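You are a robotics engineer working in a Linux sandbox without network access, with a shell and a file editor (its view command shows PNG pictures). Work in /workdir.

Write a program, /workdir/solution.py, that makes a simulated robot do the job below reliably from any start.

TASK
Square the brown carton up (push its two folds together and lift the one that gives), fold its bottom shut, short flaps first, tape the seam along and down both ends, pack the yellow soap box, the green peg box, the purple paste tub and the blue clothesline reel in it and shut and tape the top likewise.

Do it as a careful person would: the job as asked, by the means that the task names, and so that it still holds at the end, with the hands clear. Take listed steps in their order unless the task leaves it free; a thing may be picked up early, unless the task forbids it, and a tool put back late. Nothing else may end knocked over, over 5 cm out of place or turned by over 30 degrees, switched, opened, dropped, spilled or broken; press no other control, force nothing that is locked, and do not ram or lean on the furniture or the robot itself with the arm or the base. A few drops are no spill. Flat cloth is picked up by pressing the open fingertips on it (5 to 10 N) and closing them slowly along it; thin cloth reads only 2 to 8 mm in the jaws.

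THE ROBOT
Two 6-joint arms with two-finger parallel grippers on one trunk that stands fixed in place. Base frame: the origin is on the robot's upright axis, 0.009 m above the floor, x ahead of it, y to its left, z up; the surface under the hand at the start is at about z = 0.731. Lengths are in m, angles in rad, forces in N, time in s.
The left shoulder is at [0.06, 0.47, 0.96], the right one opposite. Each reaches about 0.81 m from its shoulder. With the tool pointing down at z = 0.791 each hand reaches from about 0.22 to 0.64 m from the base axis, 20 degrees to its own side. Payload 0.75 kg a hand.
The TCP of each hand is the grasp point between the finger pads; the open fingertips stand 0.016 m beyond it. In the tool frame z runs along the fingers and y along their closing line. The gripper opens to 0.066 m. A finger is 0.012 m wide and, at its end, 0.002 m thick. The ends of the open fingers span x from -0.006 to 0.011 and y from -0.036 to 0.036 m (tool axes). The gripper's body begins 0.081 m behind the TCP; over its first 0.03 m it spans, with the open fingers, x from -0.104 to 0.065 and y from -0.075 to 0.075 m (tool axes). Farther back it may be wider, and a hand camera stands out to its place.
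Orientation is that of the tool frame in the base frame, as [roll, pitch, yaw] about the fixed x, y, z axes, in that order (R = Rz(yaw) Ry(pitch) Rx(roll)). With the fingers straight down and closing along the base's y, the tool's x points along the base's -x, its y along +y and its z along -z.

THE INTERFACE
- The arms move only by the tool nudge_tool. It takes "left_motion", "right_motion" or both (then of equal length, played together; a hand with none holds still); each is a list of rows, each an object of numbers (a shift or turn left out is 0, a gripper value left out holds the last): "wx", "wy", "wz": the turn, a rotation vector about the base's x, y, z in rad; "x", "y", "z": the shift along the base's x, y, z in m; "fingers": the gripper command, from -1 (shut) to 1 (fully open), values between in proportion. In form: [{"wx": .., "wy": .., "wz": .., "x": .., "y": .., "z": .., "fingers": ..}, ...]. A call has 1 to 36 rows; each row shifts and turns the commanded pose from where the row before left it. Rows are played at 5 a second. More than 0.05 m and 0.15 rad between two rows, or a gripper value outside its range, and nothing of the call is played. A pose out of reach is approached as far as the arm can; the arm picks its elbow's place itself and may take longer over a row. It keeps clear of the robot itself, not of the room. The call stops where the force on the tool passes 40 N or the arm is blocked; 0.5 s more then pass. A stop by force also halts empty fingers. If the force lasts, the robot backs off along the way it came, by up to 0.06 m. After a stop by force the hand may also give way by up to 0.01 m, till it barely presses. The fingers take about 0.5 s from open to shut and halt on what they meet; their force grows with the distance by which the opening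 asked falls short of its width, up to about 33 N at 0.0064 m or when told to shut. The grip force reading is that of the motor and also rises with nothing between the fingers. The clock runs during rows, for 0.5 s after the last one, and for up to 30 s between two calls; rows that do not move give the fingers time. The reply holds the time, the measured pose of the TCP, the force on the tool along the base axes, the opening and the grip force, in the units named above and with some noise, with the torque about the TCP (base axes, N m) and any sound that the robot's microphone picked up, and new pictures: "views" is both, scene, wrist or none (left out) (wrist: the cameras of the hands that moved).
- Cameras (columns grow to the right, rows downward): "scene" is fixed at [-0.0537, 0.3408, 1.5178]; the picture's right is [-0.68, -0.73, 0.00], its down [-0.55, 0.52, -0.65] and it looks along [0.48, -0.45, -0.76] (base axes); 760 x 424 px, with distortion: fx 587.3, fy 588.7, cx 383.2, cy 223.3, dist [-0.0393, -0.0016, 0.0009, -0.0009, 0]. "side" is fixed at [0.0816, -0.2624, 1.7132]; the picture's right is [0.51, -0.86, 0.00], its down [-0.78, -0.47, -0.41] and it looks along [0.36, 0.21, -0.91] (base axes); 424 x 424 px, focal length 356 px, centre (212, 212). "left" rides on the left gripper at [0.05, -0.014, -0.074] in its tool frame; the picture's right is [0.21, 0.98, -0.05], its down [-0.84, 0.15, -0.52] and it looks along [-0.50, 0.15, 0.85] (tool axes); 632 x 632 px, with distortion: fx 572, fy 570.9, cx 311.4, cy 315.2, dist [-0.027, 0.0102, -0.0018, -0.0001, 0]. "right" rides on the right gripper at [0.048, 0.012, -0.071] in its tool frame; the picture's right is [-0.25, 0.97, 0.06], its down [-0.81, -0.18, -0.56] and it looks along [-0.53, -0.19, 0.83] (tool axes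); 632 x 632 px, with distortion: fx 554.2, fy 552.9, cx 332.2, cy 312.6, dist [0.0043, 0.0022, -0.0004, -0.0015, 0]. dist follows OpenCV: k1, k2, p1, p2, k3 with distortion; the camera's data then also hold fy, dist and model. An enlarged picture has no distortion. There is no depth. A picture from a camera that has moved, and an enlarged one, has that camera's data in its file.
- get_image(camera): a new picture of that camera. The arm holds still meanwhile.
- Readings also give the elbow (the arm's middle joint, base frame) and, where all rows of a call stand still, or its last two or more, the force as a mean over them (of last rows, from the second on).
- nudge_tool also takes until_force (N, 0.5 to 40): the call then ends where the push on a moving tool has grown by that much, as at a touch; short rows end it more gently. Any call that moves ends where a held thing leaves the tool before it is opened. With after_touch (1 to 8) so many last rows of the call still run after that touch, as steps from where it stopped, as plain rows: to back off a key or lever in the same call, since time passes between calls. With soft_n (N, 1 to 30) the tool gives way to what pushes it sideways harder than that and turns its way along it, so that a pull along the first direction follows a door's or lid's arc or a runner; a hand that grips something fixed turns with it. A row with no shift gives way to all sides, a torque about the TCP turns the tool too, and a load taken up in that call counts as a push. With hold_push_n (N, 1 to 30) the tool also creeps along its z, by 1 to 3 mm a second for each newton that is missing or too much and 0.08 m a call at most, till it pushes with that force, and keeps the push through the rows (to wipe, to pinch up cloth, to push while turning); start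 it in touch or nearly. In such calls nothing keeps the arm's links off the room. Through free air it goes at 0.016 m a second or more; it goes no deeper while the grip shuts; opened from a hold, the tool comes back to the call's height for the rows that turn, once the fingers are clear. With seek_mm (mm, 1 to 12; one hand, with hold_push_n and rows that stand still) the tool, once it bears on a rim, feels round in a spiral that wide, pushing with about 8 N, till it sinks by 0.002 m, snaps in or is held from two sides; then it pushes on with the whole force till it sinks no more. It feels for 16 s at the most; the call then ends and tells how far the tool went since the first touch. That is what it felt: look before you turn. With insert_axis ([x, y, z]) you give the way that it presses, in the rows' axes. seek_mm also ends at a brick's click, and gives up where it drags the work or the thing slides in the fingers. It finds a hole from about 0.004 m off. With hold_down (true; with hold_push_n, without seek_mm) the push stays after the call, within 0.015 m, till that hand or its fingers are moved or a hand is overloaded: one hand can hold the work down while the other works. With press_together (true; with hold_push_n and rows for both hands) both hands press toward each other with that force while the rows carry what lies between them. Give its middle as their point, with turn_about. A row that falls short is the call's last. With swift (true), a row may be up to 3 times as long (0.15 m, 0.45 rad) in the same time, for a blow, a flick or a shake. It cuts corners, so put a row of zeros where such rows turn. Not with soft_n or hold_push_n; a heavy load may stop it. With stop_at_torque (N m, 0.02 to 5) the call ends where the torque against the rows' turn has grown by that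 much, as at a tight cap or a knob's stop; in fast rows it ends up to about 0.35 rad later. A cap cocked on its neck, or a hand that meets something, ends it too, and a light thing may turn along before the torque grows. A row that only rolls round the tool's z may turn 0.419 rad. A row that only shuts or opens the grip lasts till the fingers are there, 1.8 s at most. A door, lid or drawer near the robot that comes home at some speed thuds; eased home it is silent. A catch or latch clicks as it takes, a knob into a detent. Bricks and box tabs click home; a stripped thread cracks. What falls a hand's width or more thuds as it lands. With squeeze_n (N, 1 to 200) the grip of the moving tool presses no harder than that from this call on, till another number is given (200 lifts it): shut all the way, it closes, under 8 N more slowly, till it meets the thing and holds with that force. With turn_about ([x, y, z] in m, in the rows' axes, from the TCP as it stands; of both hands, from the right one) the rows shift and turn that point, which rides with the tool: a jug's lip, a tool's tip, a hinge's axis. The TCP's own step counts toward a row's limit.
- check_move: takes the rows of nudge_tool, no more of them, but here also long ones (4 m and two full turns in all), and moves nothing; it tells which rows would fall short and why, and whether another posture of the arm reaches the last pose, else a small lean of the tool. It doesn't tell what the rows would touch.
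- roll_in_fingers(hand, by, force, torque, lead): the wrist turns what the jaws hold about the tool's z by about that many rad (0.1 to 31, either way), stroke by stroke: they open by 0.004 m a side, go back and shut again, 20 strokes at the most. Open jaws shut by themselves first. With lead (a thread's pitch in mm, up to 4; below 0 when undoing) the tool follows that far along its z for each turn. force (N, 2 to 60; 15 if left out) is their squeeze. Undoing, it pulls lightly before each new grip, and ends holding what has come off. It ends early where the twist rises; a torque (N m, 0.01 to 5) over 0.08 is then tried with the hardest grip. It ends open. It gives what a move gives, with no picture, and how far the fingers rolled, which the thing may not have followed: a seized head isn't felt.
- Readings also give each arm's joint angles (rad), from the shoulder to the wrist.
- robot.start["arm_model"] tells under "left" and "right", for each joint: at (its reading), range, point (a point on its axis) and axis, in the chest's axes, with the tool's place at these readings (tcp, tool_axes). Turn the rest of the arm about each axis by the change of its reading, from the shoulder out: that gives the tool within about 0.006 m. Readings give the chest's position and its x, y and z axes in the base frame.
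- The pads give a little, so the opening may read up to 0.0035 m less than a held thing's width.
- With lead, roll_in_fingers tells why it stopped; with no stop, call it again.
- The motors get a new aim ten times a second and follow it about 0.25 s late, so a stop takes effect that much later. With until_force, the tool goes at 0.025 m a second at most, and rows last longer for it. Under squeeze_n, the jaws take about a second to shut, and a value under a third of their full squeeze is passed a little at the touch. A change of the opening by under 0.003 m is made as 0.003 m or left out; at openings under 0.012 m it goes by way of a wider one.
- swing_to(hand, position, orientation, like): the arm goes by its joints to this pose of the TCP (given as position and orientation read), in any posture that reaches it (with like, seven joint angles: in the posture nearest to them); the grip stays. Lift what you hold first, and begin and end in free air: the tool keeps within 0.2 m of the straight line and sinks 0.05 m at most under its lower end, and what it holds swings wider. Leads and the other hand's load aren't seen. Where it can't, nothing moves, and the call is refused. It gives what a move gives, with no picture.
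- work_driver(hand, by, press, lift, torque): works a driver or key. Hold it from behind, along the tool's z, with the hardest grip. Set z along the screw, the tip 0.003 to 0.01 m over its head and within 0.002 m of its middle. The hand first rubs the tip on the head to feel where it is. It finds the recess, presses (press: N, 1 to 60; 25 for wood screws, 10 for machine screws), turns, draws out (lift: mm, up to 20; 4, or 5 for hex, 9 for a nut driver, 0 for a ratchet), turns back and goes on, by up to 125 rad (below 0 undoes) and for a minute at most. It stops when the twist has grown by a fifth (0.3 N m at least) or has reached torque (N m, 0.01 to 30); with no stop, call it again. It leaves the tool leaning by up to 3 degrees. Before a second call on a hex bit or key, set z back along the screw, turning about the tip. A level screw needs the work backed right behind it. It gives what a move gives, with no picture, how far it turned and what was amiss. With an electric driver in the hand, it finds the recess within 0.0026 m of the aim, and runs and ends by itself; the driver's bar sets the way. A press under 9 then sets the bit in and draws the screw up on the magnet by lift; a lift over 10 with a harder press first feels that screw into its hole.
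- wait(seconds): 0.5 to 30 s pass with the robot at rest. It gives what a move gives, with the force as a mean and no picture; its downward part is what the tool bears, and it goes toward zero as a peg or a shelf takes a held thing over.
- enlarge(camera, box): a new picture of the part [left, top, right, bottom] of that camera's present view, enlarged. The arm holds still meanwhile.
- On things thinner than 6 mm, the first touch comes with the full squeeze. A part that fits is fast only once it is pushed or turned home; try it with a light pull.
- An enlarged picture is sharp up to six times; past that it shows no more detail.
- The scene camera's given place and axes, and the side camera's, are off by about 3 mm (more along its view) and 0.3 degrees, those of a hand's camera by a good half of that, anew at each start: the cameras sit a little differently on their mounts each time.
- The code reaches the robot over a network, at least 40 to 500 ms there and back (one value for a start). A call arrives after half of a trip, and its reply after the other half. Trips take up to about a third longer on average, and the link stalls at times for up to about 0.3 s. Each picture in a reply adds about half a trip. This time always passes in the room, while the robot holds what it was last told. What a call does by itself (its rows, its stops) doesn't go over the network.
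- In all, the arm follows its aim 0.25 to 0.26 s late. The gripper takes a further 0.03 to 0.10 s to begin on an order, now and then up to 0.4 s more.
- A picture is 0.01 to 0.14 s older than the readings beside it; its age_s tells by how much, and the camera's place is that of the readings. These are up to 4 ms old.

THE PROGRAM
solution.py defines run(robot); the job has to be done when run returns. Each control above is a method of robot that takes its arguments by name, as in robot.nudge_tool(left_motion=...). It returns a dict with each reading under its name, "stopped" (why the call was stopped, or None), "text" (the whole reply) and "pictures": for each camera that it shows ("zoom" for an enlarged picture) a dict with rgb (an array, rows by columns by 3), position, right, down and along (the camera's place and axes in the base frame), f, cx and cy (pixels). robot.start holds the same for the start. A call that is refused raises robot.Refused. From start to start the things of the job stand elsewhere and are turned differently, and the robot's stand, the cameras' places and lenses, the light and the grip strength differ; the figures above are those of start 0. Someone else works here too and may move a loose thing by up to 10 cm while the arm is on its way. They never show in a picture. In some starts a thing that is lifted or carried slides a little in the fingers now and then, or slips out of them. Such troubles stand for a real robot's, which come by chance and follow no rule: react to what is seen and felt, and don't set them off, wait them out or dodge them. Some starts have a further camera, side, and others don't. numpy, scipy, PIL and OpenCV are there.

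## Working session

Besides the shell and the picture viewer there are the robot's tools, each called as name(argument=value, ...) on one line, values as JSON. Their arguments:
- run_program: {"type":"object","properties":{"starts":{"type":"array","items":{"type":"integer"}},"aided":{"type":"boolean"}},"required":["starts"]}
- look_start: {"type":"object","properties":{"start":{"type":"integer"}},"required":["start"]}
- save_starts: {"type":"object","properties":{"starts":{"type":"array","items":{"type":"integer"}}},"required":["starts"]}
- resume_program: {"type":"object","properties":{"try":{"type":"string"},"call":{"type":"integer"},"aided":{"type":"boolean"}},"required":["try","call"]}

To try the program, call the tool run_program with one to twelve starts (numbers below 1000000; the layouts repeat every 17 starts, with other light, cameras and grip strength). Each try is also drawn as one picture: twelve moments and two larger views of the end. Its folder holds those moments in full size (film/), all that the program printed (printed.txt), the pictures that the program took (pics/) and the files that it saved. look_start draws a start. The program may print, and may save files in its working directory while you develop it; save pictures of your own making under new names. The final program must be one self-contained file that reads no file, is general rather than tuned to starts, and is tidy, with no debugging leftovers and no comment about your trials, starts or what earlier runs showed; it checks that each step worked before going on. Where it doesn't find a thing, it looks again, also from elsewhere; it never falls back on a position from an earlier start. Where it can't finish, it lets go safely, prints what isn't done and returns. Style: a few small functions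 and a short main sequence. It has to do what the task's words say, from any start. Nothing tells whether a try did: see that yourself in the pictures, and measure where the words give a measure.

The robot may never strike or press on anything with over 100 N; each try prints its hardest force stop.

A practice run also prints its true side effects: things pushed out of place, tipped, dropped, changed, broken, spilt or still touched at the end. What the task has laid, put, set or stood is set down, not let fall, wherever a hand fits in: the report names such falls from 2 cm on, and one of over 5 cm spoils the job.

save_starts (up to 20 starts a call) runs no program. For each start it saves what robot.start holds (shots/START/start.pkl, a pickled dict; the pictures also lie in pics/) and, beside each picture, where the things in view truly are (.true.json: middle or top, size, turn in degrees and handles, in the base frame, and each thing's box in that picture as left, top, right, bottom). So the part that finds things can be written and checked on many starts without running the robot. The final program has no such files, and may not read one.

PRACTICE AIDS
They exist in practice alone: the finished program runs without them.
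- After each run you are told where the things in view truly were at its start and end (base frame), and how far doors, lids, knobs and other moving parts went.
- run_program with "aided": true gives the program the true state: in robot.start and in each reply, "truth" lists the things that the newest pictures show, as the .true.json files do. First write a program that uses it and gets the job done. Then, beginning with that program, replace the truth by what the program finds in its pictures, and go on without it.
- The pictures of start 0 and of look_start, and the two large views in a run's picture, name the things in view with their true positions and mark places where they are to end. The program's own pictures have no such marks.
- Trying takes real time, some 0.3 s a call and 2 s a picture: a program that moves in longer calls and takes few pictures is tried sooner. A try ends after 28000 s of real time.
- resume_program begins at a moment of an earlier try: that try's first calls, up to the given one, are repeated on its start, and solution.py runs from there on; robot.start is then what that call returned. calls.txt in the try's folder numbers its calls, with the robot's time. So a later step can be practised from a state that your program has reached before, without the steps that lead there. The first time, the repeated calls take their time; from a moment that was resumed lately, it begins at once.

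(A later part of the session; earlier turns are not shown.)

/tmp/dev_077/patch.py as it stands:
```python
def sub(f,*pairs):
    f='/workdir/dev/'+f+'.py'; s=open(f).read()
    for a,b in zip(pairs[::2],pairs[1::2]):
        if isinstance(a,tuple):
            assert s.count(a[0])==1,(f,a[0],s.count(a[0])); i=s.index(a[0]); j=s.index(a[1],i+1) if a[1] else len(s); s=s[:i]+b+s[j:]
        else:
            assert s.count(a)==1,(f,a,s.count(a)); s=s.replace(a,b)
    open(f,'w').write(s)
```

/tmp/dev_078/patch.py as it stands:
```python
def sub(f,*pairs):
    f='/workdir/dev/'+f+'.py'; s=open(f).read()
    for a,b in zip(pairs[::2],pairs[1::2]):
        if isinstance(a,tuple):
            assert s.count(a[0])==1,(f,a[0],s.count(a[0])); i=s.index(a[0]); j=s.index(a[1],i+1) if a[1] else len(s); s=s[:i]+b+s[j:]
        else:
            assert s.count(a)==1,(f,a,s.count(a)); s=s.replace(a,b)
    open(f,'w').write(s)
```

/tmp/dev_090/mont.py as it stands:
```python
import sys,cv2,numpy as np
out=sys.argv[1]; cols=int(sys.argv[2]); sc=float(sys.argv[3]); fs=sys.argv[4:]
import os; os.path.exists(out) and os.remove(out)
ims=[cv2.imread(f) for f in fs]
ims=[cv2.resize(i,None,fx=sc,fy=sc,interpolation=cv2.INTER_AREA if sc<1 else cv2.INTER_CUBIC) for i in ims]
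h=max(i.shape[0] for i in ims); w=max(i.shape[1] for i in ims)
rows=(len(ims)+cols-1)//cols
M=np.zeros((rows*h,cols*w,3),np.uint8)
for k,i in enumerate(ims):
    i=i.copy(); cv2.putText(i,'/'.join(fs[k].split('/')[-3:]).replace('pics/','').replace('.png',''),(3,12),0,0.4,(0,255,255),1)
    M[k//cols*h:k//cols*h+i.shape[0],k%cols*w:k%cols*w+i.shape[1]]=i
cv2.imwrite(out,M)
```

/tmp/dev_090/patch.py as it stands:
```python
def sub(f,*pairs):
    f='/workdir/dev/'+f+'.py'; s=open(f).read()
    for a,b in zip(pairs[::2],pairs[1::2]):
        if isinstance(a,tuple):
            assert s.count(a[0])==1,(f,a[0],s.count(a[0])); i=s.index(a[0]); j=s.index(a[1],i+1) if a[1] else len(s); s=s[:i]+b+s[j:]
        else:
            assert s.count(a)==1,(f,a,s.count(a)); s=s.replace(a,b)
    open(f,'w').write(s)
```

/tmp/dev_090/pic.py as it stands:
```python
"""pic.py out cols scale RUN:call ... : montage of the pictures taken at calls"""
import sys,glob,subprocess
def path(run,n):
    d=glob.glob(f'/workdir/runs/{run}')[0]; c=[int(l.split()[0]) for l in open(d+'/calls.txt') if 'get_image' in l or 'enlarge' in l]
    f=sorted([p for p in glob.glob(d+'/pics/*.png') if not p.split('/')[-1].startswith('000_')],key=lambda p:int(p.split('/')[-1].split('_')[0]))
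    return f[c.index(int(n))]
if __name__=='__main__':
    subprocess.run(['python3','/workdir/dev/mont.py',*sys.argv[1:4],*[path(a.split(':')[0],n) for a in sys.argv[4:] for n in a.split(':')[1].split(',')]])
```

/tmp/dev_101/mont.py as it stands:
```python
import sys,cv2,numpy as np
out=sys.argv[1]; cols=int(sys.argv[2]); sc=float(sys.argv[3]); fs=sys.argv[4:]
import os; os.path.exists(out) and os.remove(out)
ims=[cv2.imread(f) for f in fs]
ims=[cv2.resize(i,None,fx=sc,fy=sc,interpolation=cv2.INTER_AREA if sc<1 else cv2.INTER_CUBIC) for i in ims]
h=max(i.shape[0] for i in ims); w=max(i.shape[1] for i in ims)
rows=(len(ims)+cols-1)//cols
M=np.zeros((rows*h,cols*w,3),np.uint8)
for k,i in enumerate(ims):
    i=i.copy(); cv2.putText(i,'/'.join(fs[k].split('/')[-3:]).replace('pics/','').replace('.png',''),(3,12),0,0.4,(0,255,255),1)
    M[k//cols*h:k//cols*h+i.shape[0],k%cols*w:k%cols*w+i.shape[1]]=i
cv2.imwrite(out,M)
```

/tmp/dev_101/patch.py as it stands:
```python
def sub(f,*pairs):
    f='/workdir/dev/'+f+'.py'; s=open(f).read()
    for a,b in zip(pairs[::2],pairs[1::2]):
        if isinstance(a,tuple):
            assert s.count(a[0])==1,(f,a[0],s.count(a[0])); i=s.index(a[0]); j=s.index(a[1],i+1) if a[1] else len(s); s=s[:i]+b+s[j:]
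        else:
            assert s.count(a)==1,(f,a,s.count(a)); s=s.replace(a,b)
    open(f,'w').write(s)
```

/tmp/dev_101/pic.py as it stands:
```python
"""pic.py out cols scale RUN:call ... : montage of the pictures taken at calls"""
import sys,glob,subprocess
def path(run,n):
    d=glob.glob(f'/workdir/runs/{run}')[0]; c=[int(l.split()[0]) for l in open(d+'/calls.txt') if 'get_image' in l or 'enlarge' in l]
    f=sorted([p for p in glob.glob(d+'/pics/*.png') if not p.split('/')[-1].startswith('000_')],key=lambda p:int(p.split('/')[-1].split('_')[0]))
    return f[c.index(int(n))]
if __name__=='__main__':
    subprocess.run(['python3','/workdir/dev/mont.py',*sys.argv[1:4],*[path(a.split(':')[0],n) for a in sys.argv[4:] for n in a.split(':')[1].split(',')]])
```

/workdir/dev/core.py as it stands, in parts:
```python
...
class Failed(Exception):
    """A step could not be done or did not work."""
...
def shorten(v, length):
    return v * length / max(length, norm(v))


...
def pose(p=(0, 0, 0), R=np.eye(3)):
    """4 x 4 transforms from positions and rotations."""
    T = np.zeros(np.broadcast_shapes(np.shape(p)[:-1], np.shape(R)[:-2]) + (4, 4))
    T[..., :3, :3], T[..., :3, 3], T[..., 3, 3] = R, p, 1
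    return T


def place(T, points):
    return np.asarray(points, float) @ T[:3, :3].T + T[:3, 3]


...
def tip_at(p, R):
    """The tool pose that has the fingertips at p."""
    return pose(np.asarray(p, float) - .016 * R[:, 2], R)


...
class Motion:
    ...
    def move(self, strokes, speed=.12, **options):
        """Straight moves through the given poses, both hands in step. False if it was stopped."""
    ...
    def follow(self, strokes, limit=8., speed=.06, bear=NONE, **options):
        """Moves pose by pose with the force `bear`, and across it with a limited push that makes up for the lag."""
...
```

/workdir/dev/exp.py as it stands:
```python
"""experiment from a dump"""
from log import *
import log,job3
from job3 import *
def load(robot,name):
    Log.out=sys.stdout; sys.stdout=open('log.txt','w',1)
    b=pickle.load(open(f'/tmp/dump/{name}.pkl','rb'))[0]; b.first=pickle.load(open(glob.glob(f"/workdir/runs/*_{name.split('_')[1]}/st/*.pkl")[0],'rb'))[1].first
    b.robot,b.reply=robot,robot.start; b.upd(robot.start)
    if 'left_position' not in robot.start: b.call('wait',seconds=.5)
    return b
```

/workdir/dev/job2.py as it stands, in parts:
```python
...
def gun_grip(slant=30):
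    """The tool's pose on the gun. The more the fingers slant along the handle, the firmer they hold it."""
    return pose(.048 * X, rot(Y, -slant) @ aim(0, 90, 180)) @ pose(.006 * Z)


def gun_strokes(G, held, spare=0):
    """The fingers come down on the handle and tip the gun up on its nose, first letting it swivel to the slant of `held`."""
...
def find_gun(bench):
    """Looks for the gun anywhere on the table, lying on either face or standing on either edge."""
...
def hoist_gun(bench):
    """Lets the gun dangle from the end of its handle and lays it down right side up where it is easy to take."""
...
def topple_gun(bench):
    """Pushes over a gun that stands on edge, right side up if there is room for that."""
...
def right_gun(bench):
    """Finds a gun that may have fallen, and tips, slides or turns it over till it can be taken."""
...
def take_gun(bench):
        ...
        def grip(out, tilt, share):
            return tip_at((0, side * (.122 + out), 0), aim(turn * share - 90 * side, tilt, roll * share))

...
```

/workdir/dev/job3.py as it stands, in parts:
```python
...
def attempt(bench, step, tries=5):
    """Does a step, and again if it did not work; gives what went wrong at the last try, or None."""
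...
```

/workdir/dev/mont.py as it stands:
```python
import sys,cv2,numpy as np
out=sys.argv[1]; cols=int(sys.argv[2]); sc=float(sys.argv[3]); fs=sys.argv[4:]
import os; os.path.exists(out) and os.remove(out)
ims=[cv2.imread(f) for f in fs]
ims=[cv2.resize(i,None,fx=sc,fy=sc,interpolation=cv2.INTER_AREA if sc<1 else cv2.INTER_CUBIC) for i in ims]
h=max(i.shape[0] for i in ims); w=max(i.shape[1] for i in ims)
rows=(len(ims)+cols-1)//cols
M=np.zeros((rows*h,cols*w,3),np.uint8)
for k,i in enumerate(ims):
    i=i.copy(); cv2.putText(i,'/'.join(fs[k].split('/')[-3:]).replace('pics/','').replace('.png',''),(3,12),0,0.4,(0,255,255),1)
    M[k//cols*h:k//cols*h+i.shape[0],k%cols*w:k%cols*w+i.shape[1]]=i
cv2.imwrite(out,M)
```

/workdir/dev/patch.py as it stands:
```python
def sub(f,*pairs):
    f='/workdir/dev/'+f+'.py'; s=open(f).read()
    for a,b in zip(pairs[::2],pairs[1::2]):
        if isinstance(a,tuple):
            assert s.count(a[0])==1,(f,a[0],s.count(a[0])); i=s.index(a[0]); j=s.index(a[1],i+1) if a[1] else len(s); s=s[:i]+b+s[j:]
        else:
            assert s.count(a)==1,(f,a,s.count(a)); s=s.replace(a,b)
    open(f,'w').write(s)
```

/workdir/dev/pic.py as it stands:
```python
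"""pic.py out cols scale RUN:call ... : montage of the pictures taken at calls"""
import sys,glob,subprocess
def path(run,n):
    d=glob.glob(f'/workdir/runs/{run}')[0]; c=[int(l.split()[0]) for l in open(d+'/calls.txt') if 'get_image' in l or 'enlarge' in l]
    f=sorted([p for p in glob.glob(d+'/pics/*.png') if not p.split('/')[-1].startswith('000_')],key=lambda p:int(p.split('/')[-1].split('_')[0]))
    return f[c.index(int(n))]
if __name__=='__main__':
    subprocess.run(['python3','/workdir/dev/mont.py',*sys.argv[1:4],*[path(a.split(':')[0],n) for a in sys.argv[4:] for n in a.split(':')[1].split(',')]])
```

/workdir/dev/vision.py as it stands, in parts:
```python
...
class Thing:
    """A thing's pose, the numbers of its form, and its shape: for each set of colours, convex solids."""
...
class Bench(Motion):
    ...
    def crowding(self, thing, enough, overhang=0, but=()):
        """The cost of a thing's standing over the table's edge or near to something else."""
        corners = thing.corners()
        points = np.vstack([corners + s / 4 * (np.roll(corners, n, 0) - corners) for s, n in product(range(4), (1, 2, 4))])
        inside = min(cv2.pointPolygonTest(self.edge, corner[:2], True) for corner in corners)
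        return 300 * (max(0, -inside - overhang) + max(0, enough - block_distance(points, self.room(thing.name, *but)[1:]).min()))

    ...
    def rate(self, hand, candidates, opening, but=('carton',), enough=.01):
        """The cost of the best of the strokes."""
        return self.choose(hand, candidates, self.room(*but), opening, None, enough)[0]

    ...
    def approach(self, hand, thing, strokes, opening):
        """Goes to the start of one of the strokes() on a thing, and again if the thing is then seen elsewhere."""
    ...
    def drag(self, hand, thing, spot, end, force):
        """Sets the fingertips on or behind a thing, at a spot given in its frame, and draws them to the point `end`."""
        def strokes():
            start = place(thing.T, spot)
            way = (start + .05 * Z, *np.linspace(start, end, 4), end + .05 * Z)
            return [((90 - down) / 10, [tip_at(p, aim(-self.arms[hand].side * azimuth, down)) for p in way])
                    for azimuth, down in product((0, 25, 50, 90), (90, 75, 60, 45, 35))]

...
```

```bash
cd /workdir; python3 dev/pic.py /tmp/m.png 3 0.6 122_start60:298,302,304,329,330,332
```

```text
  File "/workdir/dev/pic.py", line 8, in <module>
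    subprocess.run(['python3','/workdir/dev/mont.py',*sys.argv[1:4],*[path(a.split(':')[0],n) for a in sys.argv[4:] for n in a.split(':')[1].split(',')]])
                                                                      ~~~~^^^^^^^^^^^^^^^^^^^
  File "/workdir/dev/pic.py", line 6, in path
    return f[c.index(int(n))]
             ~~~~~~~^^^^^^^^
ValueError: 298 is not in list
```

View /tmp/m.png

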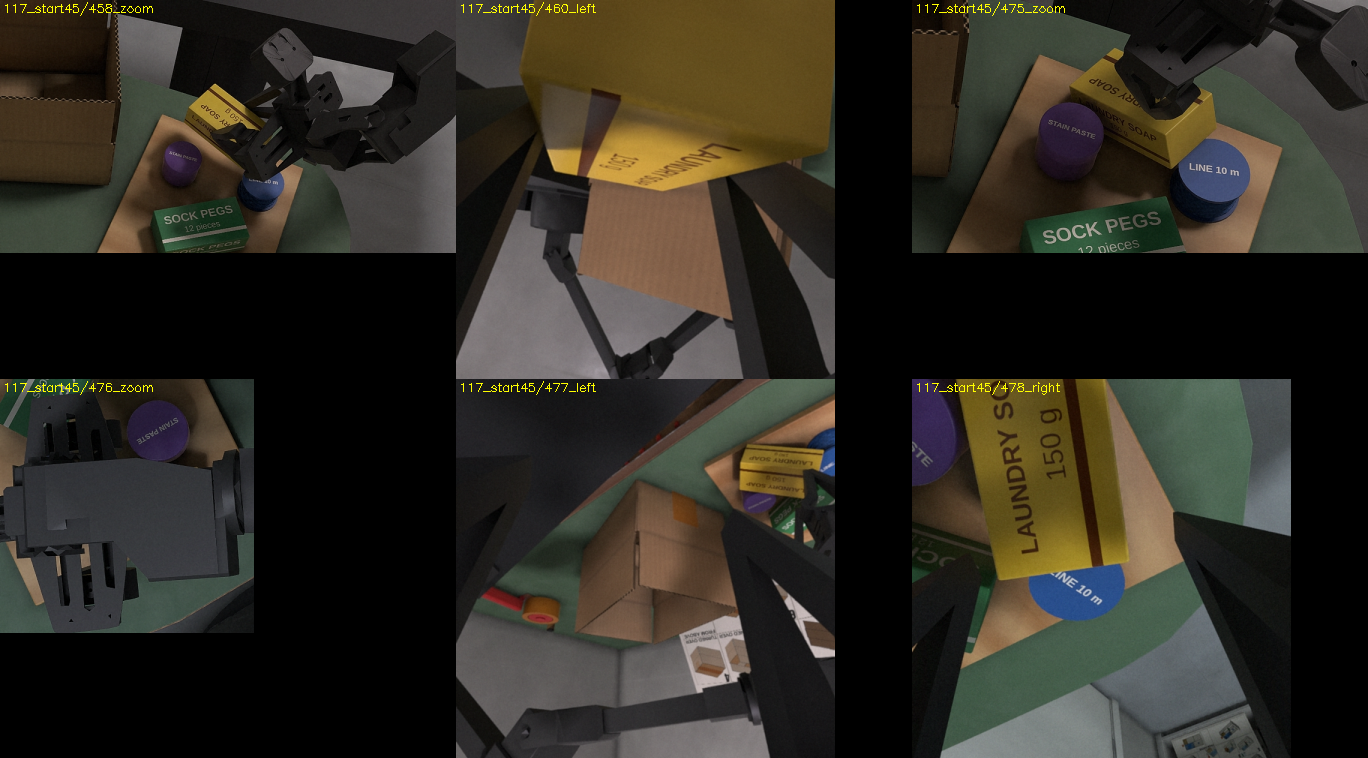

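```bash
cd /workdir && sed -n '292,345p' runs/122_start60/calls.txt | awk '{printf "%s:%s ", $1, substr($4,1,3)}'; sed -i 's/return f\[c.index(int(n))\]/return f[min(range(len(c)),key=lambda i:abs(c[i]-int(n)))]/' dev/pic.py; python3 dev/pic.py /tmp/m.png 4 0.5 122_start60:296,299,300,301,302,303,304,305,329,330,331,332
```

```text
292:get 293:nud 294:nud 295:get 296:get 297:nud 298:nud 299:enl 300:enl 301:get 302:enl 303:enl 304:get 305:get 306:nud 307:nud 308:nud 309:nud 310:nud 311:nud 312:enl 313:enl 314:get 315:nud 316:nud 317:swi 318:get 319:get 320:get 321:get 322:nud 323:get 324:get 325:get 326:get 327:nud 328:nud 329:enl 330:enl 331:get 332:get 333:nud 334:nud 335:nud 336:nud 337:nud 338:get 339:get 340:get 341:get 342:enl 343:enl 344:get 345:get 
```

View /tmp/m.png

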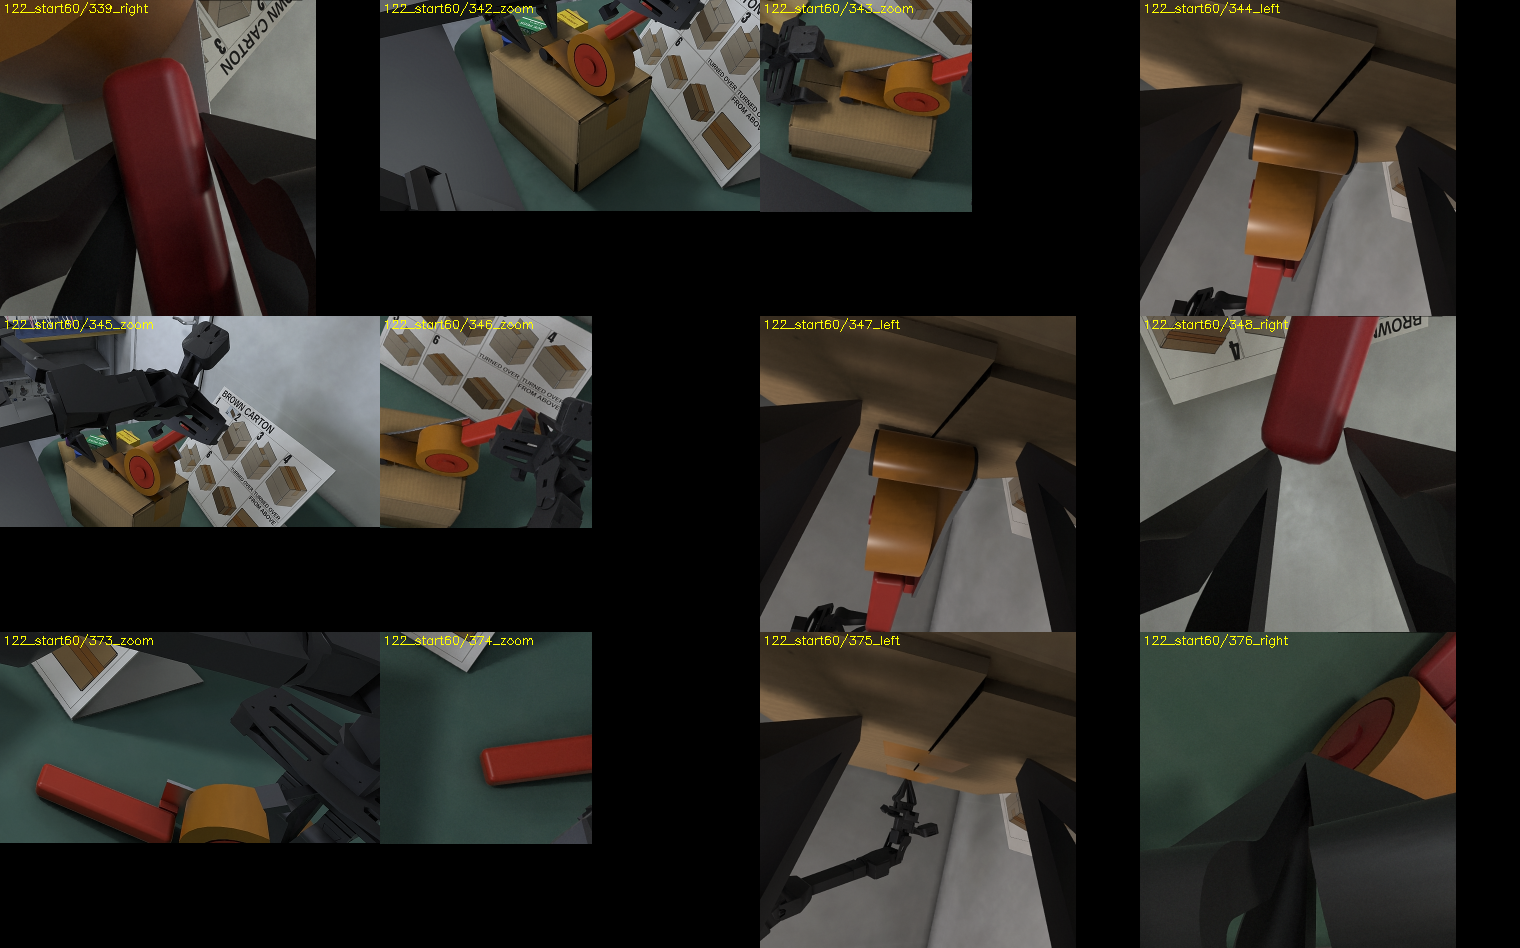

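```bash
cd /workdir/dev && cat > p.py <<'F'
from patch import sub
sub('job2','''    top = place(gun.T, ROLL) + .03 * Z
    with suppress(Failed):
        bench.drag('right', gun, place(inv(gun.T), top - .7 * way), top + .4 * way, 0)''','''    hub = place(gun.T, ROLL)
    with suppress(Failed):
        bench.drag('right', gun, place(inv(gun.T), hub - .7 * way), hub + .5 * way + .065 * Z, 0)''','Pushes over a gun that stands on edge, right side up','Heaves over a gun that stands on edge, right side up')
F
python3 p.py; cd ..; cat > solution.py <<'F'
import sys; sys.path.insert(0,'/workdir/dev')
from exp import *
def run(robot):
    b=load(robot,'122_start60_326'); log.VERB=1
    topple_gun(b)
    right_gun(b)
    take_gun(b)
F
```

```text
(no output)
```

resume_program(try="122_start60", call=326, aided=true)

```text
start 60: the program crashed; ended at 1184 s after 208 calls; force stops 0; side effects: parcel back bottom is still touched; parcel front bottom is still touched; picture: runs/123_start60/film.png
truly, at the start (base frame, m): brown carton middle [0.383, -0.171, 0.741], turned -106.0 degrees; yellow soap box middle [0.514, 0.088, 0.767], turned 103.0 degrees; brown carton inside top [0.34, -0.158, 0.828], turned -106.0 degrees; green peg box middle [0.41, 0.095, 0.769], turned 127.0 degrees; purple paste tub middle [0.335, 0.171, 0.769], turned 105.0 degrees; blue clothesline reel middle [0.337, 0.067, 0.77], turned 125.0 degrees; goods board middle [0.414, 0.088, 0.745], turned 82.0 degrees; brown carton left bottom flap middle [0.306, -0.112, 0.748], turned to 0.0 degrees (shut 90.0, open 0.0); brown carton left wall middle [0.392, -0.137, 0.748], turned to 2.0 degrees (shut 90.0, open 0.0); brown carton front bottom flap middle [0.293, -0.145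, 0.741], turned to 0.0 degrees (shut 90.0, open 0.0); brown carton left top flap middle [0.479, -0.161, 0.748], turned to 0.0 degrees (shut 90.0, open 0.0); brown carton front top flap middle [0.473, -0.196, 0.741], turned to 0.0 degrees (shut 90.0, open 0.0); brown carton back wall middle [0.336, -0.334, 0.751], turned to 178.0 degrees (shut 90.0, open 0.0); brown carton back bottom flap middle [0.246, -0.308, 0.751], turned to 0.0 degrees (shut 90.0, open 0.0); brown carton back top flap middle [0.427, -0.36, 0.751], turned to 0.0 degrees (shut 90.0, open 0.0); brown carton right wall middle [0.327, -0.368, 0.744], turned to 2.0 degrees (shut 90.0, open 0.0)
truly, at the end (base frame, m): brown carton middle [0.256, -0.266, 0.876], turned -73.0 degrees; yellow soap box middle [0.514, 0.088, 0.767], turned 103.0 degrees; brown carton inside top [0.338, -0.24, 0.92], turned -73.0 degrees; green peg box middle [0.41, 0.095, 0.769], turned 127.0 degrees; purple paste tub middle [0.335, 0.171, 0.769], turned 105.0 degrees; blue clothesline reel middle [0.337, 0.067, 0.77], turned 125.0 degrees; brown carton left bottom flap middle [0.315, -0.169, 0.922], turned to 90.0 degrees (shut 90.0, open 0.0); brown carton left wall middle [0.303, -0.127, 0.876], turned to 87.7 degrees (shut 90.0, open 0.0); brown carton front bottom flap middle [0.297, -0.253, 0.926], turned to 90.3 degrees (shut 90.0, open 0.0); brown carton back bottom flap middle [0.382, -0.233, 0.926], turned to 90.3 degrees (shut 90.0, open 0.0); red tape gun middle [0.595, -0.633, 0.785], turned -36.0 degrees; brown carton right bottom flap middle [0.364, -0.318, 0.92], turned to 93.6 degrees (shut 90.0, open 0.0); brown carton front top flap middle [0.257, -0.266, 0.782], turned to 1.3 degrees (shut 90.0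, open 0.0); brown carton right wall middle [0.376, -0.36, 0.876], turned to 87.7 degrees (shut 90.0, open 0.0); brown carton right top flap middle [0.376, -0.36, 0.786], turned to 0.0 degrees (shut 90.0, open 0.0); goods board middle [0.414, 0.088, 0.745], turned 82.0 degrees
truly, parts that move: brown carton left bottom flap turns from 90 (shut) to 0 (open) degrees: 0 at the start, 0 to 102.8 on the way, 90 at the end; brown carton left wall turns from 90 (shut) to 0 (open) degrees: 2 at the start, 2 to 133.1 on the way, 87.7 at the end; brown carton front bottom flap turns from 90 (shut) to 0 (open) degrees: 0 at the start, 0 to 90.3 on the way, 90.3 at the end; brown carton left top flap turns from 90 (shut) to 0 (open) degrees: 0 at the start, 0 to 0 on the way, 0 at the end; brown carton front top flap turns from 90 (shut) to 0 (open) degrees: 0 at the start, -0.5 to 1.9 on the way, 1.3 at the end; brown carton back wall turns from 90 (shut) to 0 (open) degrees: 178 at the start, 46.9 to 178 on the way, 92.3 at the end; brown carton back bottom flap turns from 90 (shut) to 0 (open) degrees: 0 at the start, -11.3 to 90.3 on the way, 90.3 at the end; brown carton back top flap turns from 90 (shut) to 0 (open) degrees: 0 at the start, -0.4 to 2.1 on the way, 0.4 at the end
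Traceback (most recent call last):
  File "solution.py", line 6, in run
    right_gun(b)
    ~~~~~~~~~^^^
  File "/workdir/dev/job2.py", line 273, in right_gun
    raise Failed('the gun lies where it cannot be taken')
core.Failed: the gun lies where it cannot be taken
```

```bash
cd /workdir && cut -c1-150 runs/123_start60/log.txt | head -50
```

```text
   place gun [ 552. -538.] -56 0 [0]
   328 go right 0 of 20 0.0 (-29 36 72 0 71 -29)
   332 look gun q0.92 (490 -584)33 err (1 -3 4)(-2 -5 4)
   350 look gun q0.31 (492 -594)6 err (-12 -21 72)(-159 -94 72)
   352 go right 25 of 56 1.2 (-34 -15 85 2 113 -54)
   356 found 0.77 up[1. 0.] gun q0.77 (502 -577)47 err (-2 -4 10)(-7 -7 10)
   357 go right 36 of 45 1.5 (-33 20 57 1 105 -69)
   361 found 0.81 up[1. 0.] gun q0.81 (502 -578)48 err (-2 -5 10)(-3 -4 10)
   costs 3.6906674567535025 0.8270014849053943
   place gun [ 556. -518.] -42 1.6 [1.6]
   363 go right 6 of 20 1.5 (-30 37 72 14 63 -60)
   367 look gun q0.91 (505 -576)48 err (1 -3 7)(-1 -3 7)
   388 look gun q0.38 (480 -556)48 err (-36 7 75)(-63 -31 75)
   390 go right 26 of 59 1.1 (-31 -19 88 2 113 -56)
   394 found 0.87 up[1. 0.] gun q0.87 (515 -565)61 err (-1 -2 10)(-1 -2 10)
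   395 go right 36 of 45 1.2 (-29 25 50 1 108 -68)
   399 found 0.85 up[1. 0.] gun q0.85 (513 -567)61 err (-3 -4 10)(-2 -3 10)
   costs 3.7145100110455065 0.8430207829351627
   place gun [ 474. -637.] -29 2 [0]
   401 go right 6 of 20 1.5 (-14 46 55 10 68 -42)
   405 look gun q0.85 (514 -566)60 err (-2 -3 8)(-3 -3 8)
   425 look gun q0.44 (452 -602)45 err (-54 -21 75)(-51 -19 75)
   427 go right 26 of 60 1.2 (-39 -22 91 1 114 -57)
   431 found 0.83 up[1. 0.] gun q0.83 (503 -583)43 err (-3 -2 10)(-5 -5 10)
   432 go right 36 of 45 1.5 (-35 21 57 1 105 -69)
   436 found 0.81 up[1. 0.] gun q0.81 (503 -585)43 err (-3 -4 10)(-4 -6 10)
   costs 3.5904199137979074 0.8202574224552166
   place gun [ 561. -530.] -47 0 [0]
   438 go right 6 of 20 1.5 (-31 37 72 14 63 -62)
   442 look gun q0.89 (505 -584)44 err (-1 -3 7)(-1 -4 7)
   462 look gun q0.28 (488 -564)40 err (-31 7 75)(-79 -48 75)
   464 go right 26 of 58 1.1 (-31 -17 87 2 113 -55)
   468 found 0.87 up[1. 0.] gun q0.87 (518 -572)57 err (-1 -1 10)(-3 -5 10)
   469 go right 36 of 45 1.2 (-30 26 48 1 109 -68)
   473 found 0.79 up[1. 0.] gun q0.79 (517 -574)57 err (-2 -3 10)(-5 -8 10)
   costs 3.6563966688301734 0.8391938470607159
   place gun [ 473. -641.] -33 2 [0]
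   475 go right 6 of 20 1.5 (-15 48 51 10 70 -43)
   479 look gun q0.84 (517 -573)57 err (-2 -2 7)(-3 -4 7)
   499 look gun q0.47 (466 -617)45 err (-42 -29 75)(-31 -19 75)
   501 go right 26 of 59 1.3 (-39 -19 88 2 113 -56)
   505 found 0.88 up[1. 0.] gun q0.88 (505 -591)42 err (-3 -3 10)(-1 -2 10)
   506 go right 36 of 45 1.5 (-35 21 56 1 106 -69)
   510 found 0.84 up[1. 0.] gun q0.84 (505 -593)41 err (-3 -5 10)(-3 -6 10)
   costs 3.6022049365824125 0.817939991594792
   place gun [ 565. -541.] -49 0.6 [0.6]
   512 go right 6 of 20 1.5 (-32 37 71 14 64 -63)
   516 look gun q0.89 (508 -591)41 err (-0 -3 7)(-0 -3 7)
   534 look gun q0.43 (492 -573)37 err (-29 7 75)(-78 -42 75)
```

```bash
cd /workdir; python3 dev/pic.py /tmp/m.png 3 0.7 122_start60:323,324,326,353,354,356; grep -n "^ROLL\|^SCREENS\|ROLLER =" -A1 dev/vision.py | cut -c1-250
```

```text
304:SCREENS = {'gun': [block(pose(), (.052, -.022, -.029), (.155, .039, -.026)),
305-                   block(pose((.153, .039, 0), rot(Z, -41)), (0, -.014, -.029), (.11, 0, -.026)),
--
308:ROLL, ROLLER = vec(.1265, .026, 0), vec(.234, -.033, 0)
309-ON_TABLE = (.02, .02, .003, 0, 0, .1)
```

View /tmp/m.png

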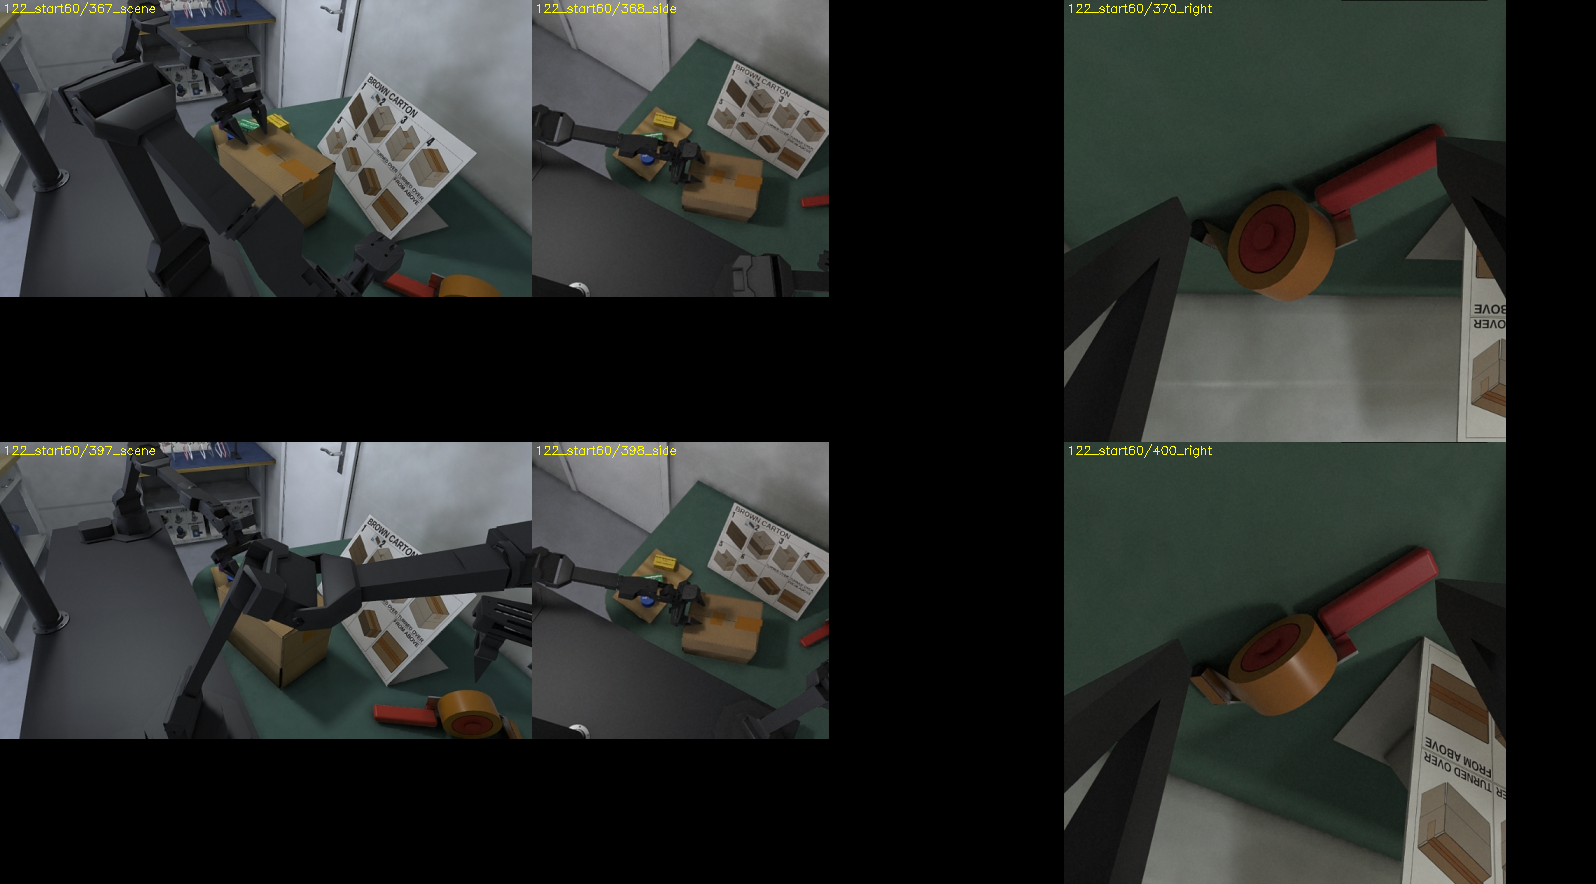

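```bash
cd /workdir/dev && cat > p.py <<'F'
from patch import sub
sub('job2','''hub - .7 * way), hub + .5 * way + .065 * Z, 0)''','''hub + .1 * way + .054 * Z), hub + 1.1 * way + .04 * Z, 5)''','Heaves over a gun that stands on edge, right side up','Draws a gun that stands on edge over by the top of its roll, right side up')
F
python3 p.py; cd ..; cat > solution.py <<'F'
import sys; sys.path.insert(0,'/workdir/dev')
from exp import *
def run(robot):
    b=load(robot,'122_start60_326'); log.VERB=0
    topple_gun(b)
    find_gun(b)
    if abs(b.things['gun'].T[2,2])>.5:
        print(attempt(b,tape_bottom,2))
F
```

```text
(no output)
```

resume_program(try="122_start60", call=326, aided=true)

```text
start 60: the program ran to its end; ended at 870 s after 30 calls; force stops 0; side effects: parcel back bottom is still touched; parcel front bottom is still touched; picture: runs/124_start60/film.png
truly, at the start (base frame, m): brown carton middle [0.383, -0.171, 0.741], turned -106.0 degrees; yellow soap box middle [0.514, 0.088, 0.767], turned 103.0 degrees; brown carton inside top [0.34, -0.158, 0.828], turned -106.0 degrees; green peg box middle [0.41, 0.095, 0.769], turned 127.0 degrees; purple paste tub middle [0.335, 0.171, 0.769], turned 105.0 degrees; blue clothesline reel middle [0.337, 0.067, 0.77], turned 125.0 degrees; goods board middle [0.414, 0.088, 0.745], turned 82.0 degrees; brown carton left bottom flap middle [0.306, -0.112, 0.748], turned to 0.0 degrees (shut 90.0, open 0.0); brown carton left wall middle [0.392, -0.137, 0.748], turned to 2.0 degrees (shut 90.0, open 0.0); brown carton front bottom flap middle [0.293, -0.145, 0.741], turned to 0.0 degrees (shut 90.0, open 0.0); brown carton left top flap middle [0.479, -0.161, 0.748],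 turned to 0.0 degrees (shut 90.0, open 0.0); brown carton front top flap middle [0.473, -0.196, 0.741], turned to 0.0 degrees (shut 90.0, open 0.0); brown carton back wall middle [0.336, -0.334, 0.751], turned to 178.0 degrees (shut 90.0, open 0.0); brown carton back bottom flap middle [0.246, -0.308, 0.751], turned to 0.0 degrees (shut 90.0, open 0.0); brown carton back top flap middle [0.427, -0.36, 0.751], turned to 0.0 degrees (shut 90.0, open 0.0); brown carton right wall middle [0.327, -0.368, 0.744], turned to 2.0 degrees (shut 90.0, open 0.0)
truly, at the end (base frame, m): brown carton middle [0.256, -0.266, 0.876], turned -73.0 degrees; yellow soap box middle [0.514, 0.088, 0.767], turned 103.0 degrees; brown carton inside top [0.338, -0.24, 0.92], turned -73.0 degrees; green peg box middle [0.41, 0.095, 0.769], turned 127.0 degrees; purple paste tub middle [0.335, 0.171, 0.769], turned 105.0 degrees; blue clothesline reel middle [0.337, 0.067, 0.77], turned 125.0 degrees; brown carton left bottom flap middle [0.315, -0.169, 0.922], turned to 90.0 degrees (shut 90.0, open 0.0); brown carton left wall middle [0.303, -0.127, 0.876], turned to 87.7 degrees (shut 90.0, open 0.0); brown carton front bottom flap middle [0.297, -0.253, 0.926], turned to 90.3 degrees (shut 90.0, open 0.0); brown carton back bottom flap middle [0.382, -0.233, 0.926], turned to 90.3 degrees (shut 90.0, open 0.0); brown carton back wall middle [0.423, -0.221, 0.876], turned to 92.3 degrees (shut 90.0, open 0.0); brown carton right bottom flap middle [0.364, -0.318, 0.92], turned to 93.7 degrees (shut 90.0, open 0.0); brown carton front top flap middle [0.257, -0.266, 0.782], turned to 1.4 degrees (shut 90.0, open 0.0); brown carton right wall middle [0.376, -0.36, 0.876], turned to 87.7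 degrees (shut 90.0, open 0.0); brown carton right top flap middle [0.376, -0.36, 0.786], turned to 0.0 degrees (shut 90.0, open 0.0); red tape gun middle [0.602, -0.624, 0.785], turned -32.0 degrees
truly, parts that move: brown carton left bottom flap turns from 90 (shut) to 0 (open) degrees: 0 at the start, 0 to 90 on the way, 90 at the end; brown carton left wall turns from 90 (shut) to 0 (open) degrees: 2 at the start, 2 to 87.7 on the way, 87.7 at the end; brown carton front bottom flap turns from 90 (shut) to 0 (open) degrees: 0 at the start, 0 to 90.3 on the way, 90.3 at the end; brown carton left top flap turns from 90 (shut) to 0 (open) degrees: 0 at the start, 0 to 0 on the way, 0 at the end; brown carton front top flap turns from 90 (shut) to 0 (open) degrees: 0 at the start, 0 to 1.4 on the way, 1.4 at the end; brown carton back wall turns from 90 (shut) to 0 (open) degrees: 178 at the start, 92.3 to 178 on the way, 92.3 at the end; brown carton back bottom flap turns from 90 (shut) to 0 (open) degrees: 0 at the start, 0 to 90.3 on the way, 90.3 at the end; brown carton back top flap turns from 90 (shut) to 0 (open) degrees: 0 at the start, 0 to 0 on the way, 0 at the end
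```

```bash
cd /workdir && dev/l 124_start60 0 2000 | cut -c1-170 | head -50
```

```text
place gun [ 552. -538.] -56 0 [0]
332 gun q0.77 (489 -584)32 err (0 -3 5)(-6 -7 5)
345 gun q0.83 (533 -576)57 err (8 -1 -4)(6 -1 -4)
351 found 0.81 up[1. 0.] gun q0.81 (525 -578)57 err (0 -3 10)(-3 -4 10)
356 found 0.81 up[1. 0.] gun q0.81 (523 -580)57 err (-2 -5 10)(-5 -7 10)
```

```bash
cd /workdir/dev && cat > p.py <<'F'
from patch import sub
sub('job2',('def topple_gun(bench):','def grip_handle'),'''def topple_gun(bench):
    """Tips over a gun that stands on edge, right side up if there is room for that."""
    def cost(side):
        fallen = Thing('gun', gun_shape, gun.T @ pose(.08 * side * Z))
        return side + bench.crowding(fallen, .01) + bench.rate('right', topple_strokes(gun.T, side), .066, ('gun',), .003)

    gun = bench.things['gun']
    best = min((-1, 1), key=cost)
    stroke = bench.approach('right', gun, lambda: topple_strokes(gun.T, best), .066)
    bench.follow(dict(right=stroke[1:3]), 3, .04)
    bench.grip(dict(right=.046))
    bench.move(dict(right=stroke[3:-1]), .05, push=dict(right=NONE))
    bench.grip(dict(right=.066))
    bench.move(dict(right=stroke[-1:]), .05)


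def right_gun(bench):
    """Finds a gun that may have fallen, and tips, slides or turns it over till it can be taken."""
    def possible(strokes):
        return bench.rate('right', strokes(gun.T, 1) + strokes(gun.T, -1), .05, ('gun',), .003) < 5

    gun = bench.things['gun']
    for _ in range(5):
        find_gun(bench)
        up = round(gun.T[2, 2])
        if up > 0 and bench.rate('right', gun_strokes(gun.T, gun_grip()), .05, ('gun',), 0) < 5:
            return
        if up and possible(hoist_strokes):
            hoist_gun(bench)
        elif not up and possible(topple_strokes):
            topple_gun(bench)
        else:
            top, way = place(gun.T, ROLL) + (.027 if up else .054) * Z, shorten(place(gun.home - gun.T, ROLL) * (1, 1, 0), .1)
            bench.drag('right', gun, place(inv(gun.T), top), top + way, 9)
    raise Failed('the gun lies where it cannot be taken')


''','def hold_gun(bench):','''def topple_strokes(G, side):
    """The fingers take the top of the roll and tip the gun beyond its balance, to that side of its z."""
    def stroke(pitch, sign):
        R = rot(across, pitch) @ np.transpose([sign * np.cross(Z, across), sign * across, -Z])
        poses = [foot @ pose(R=rot(np.cross(Z, across), a)) @ inv(foot) @ tip_at(hub - .033 * R[:, 2], R) for a in (0, 16, 32, 48)]
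        return [poses[0] @ pose(-.07 * Z), poses[0] @ pose(-.03 * Z), *poses, poses[-1] @ pose(-.05 * Z)]

    hub, across = place(G, ROLL), side * G[:3, 2]
    foot = pose(hub - .05 * Z + .027 * across)
    return [(abs(pitch) / 40, stroke(pitch, sign)) for pitch, sign in product((0, 25, -25, 45, -45), (1, -1))]


def hold_gun(bench):''')
F
python3 p.py; grep -n "^def gun_grip\|^def topple\|^def right_gun\|^def hold_gun" job2.py
```

```text
121:def gun_grip(slant=30):
193:def topple_strokes(G, side):
205:def hold_gun(bench):
260:def topple_gun(bench):
276:def right_gun(bench):
```

resume_program(try="122_start60", call=326, aided=true)

```text
start 60: the program ran to its end; ended at 1205 s after 147 calls; force stops 0; side effects: parcel back bottom is still touched; parcel front bottom is still touched; picture: runs/125_start60/film.png
truly, at the start (base frame, m): brown carton middle [0.383, -0.171, 0.741], turned -106.0 degrees; yellow soap box middle [0.514, 0.088, 0.767], turned 103.0 degrees; brown carton inside top [0.34, -0.158, 0.828], turned -106.0 degrees; green peg box middle [0.41, 0.095, 0.769], turned 127.0 degrees; purple paste tub middle [0.335, 0.171, 0.769], turned 105.0 degrees; blue clothesline reel middle [0.337, 0.067, 0.77], turned 125.0 degrees; goods board middle [0.414, 0.088, 0.745], turned 82.0 degrees; brown carton left bottom flap middle [0.306, -0.112, 0.748], turned to 0.0 degrees (shut 90.0, open 0.0); brown carton left wall middle [0.392, -0.137, 0.748], turned to 2.0 degrees (shut 90.0, open 0.0); brown carton front bottom flap middle [0.293, -0.145, 0.741], turned to 0.0 degrees (shut 90.0, open 0.0); brown carton left top flap middle [0.479, -0.161, 0.748], turned to 0.0 degrees (shut 90.0, open 0.0); brown carton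 front top flap middle [0.473, -0.196, 0.741], turned to 0.0 degrees (shut 90.0, open 0.0); brown carton back wall middle [0.336, -0.334, 0.751], turned to 178.0 degrees (shut 90.0, open 0.0); brown carton back bottom flap middle [0.246, -0.308, 0.751], turned to 0.0 degrees (shut 90.0, open 0.0); brown carton back top flap middle [0.427, -0.36, 0.751], turned to 0.0 degrees (shut 90.0, open 0.0); brown carton right wall middle [0.327, -0.368, 0.744], turned to 2.0 degrees (shut 90.0, open 0.0)
truly, at the end (base frame, m): brown carton middle [0.257, -0.255, 0.876], turned -74.0 degrees; yellow soap box middle [0.514, 0.088, 0.767], turned 103.0 degrees; brown carton inside top [0.34, -0.231, 0.92], turned -74.0 degrees; green peg box middle [0.41, 0.095, 0.769], turned 127.0 degrees; blue clothesline reel middle [0.337, 0.067, 0.77], turned 125.0 degrees; brown carton left bottom flap middle [0.318, -0.159, 0.922], turned to 90.0 degrees (shut 90.0, open 0.0); brown carton front bottom flap middle [0.298, -0.243, 0.926], turned to 90.3 degrees (shut 90.0, open 0.0); brown carton left wall middle [0.307, -0.117, 0.876], turned to 87.7 degrees (shut 90.0, open 0.0); brown carton back bottom flap middle [0.384, -0.225, 0.926], turned to 90.3 degrees (shut 90.0, open 0.0); brown carton right wall middle [0.375, -0.351, 0.876], turned to 87.7 degrees (shut 90.0, open 0.0); brown carton right bottom flap middle [0.364, -0.309, 0.92], turned to 93.6 degrees (shut 90.0, open 0.0); brown carton right top flap middle [0.375, -0.351, 0.786], turned to 0.0 degrees (shut 90.0, open 0.0); brown carton front top flap middle [0.256, -0.255, 0.782], turned to -0.5 degrees (shut 90.0, open 0.0); red tape gun middle [0.354, -0.527, 0.766], turned -77.0 degrees; goods board middle [0.414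, 0.088, 0.745], turned 82.0 degrees; carton leaflet middle [0.665, -0.288, 0.872], turned -97.0 degrees
truly, parts that move: brown carton left bottom flap turns from 90 (shut) to 0 (open) degrees: 0 at the start, 0 to 90 on the way, 90 at the end; brown carton left wall turns from 90 (shut) to 0 (open) degrees: 2 at the start, 2 to 87.7 on the way, 87.7 at the end; brown carton front bottom flap turns from 90 (shut) to 0 (open) degrees: 0 at the start, 0 to 90.3 on the way, 90.3 at the end; brown carton left top flap turns from 90 (shut) to 0 (open) degrees: 0 at the start, 0 to 0 on the way, 0 at the end; brown carton front top flap turns from 90 (shut) to 0 (open) degrees: 0 at the start, -1.5 to 1.4 on the way, -0.5 at the end; brown carton back wall turns from 90 (shut) to 0 (open) degrees: 178 at the start, 92.3 to 178 on the way, 92.3 at the end; brown carton back bottom flap turns from 90 (shut) to 0 (open) degrees: 0 at the start, 0 to 90.3 on the way, 90.3 at the end; brown carton back top flap turns from 90 (shut) to 0 (open) degrees: 0 at the start, 0 to 0 on the way, 0 at the end
!! 416 a thing has slipped out of the fingers ['tape_bottom:575', 'tape:469', 'go:50', 'go:424', 'travel:467', 'cover:462', 'play:54', 'play:319']
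!! 469 a thing has slipped out of the fingers ['tape_bottom:575', 'tape:467', 'take_gun:312', 'right_gun:288', 'hoist_gun:252', 'move:346', 'play:54', 'play:319']
```

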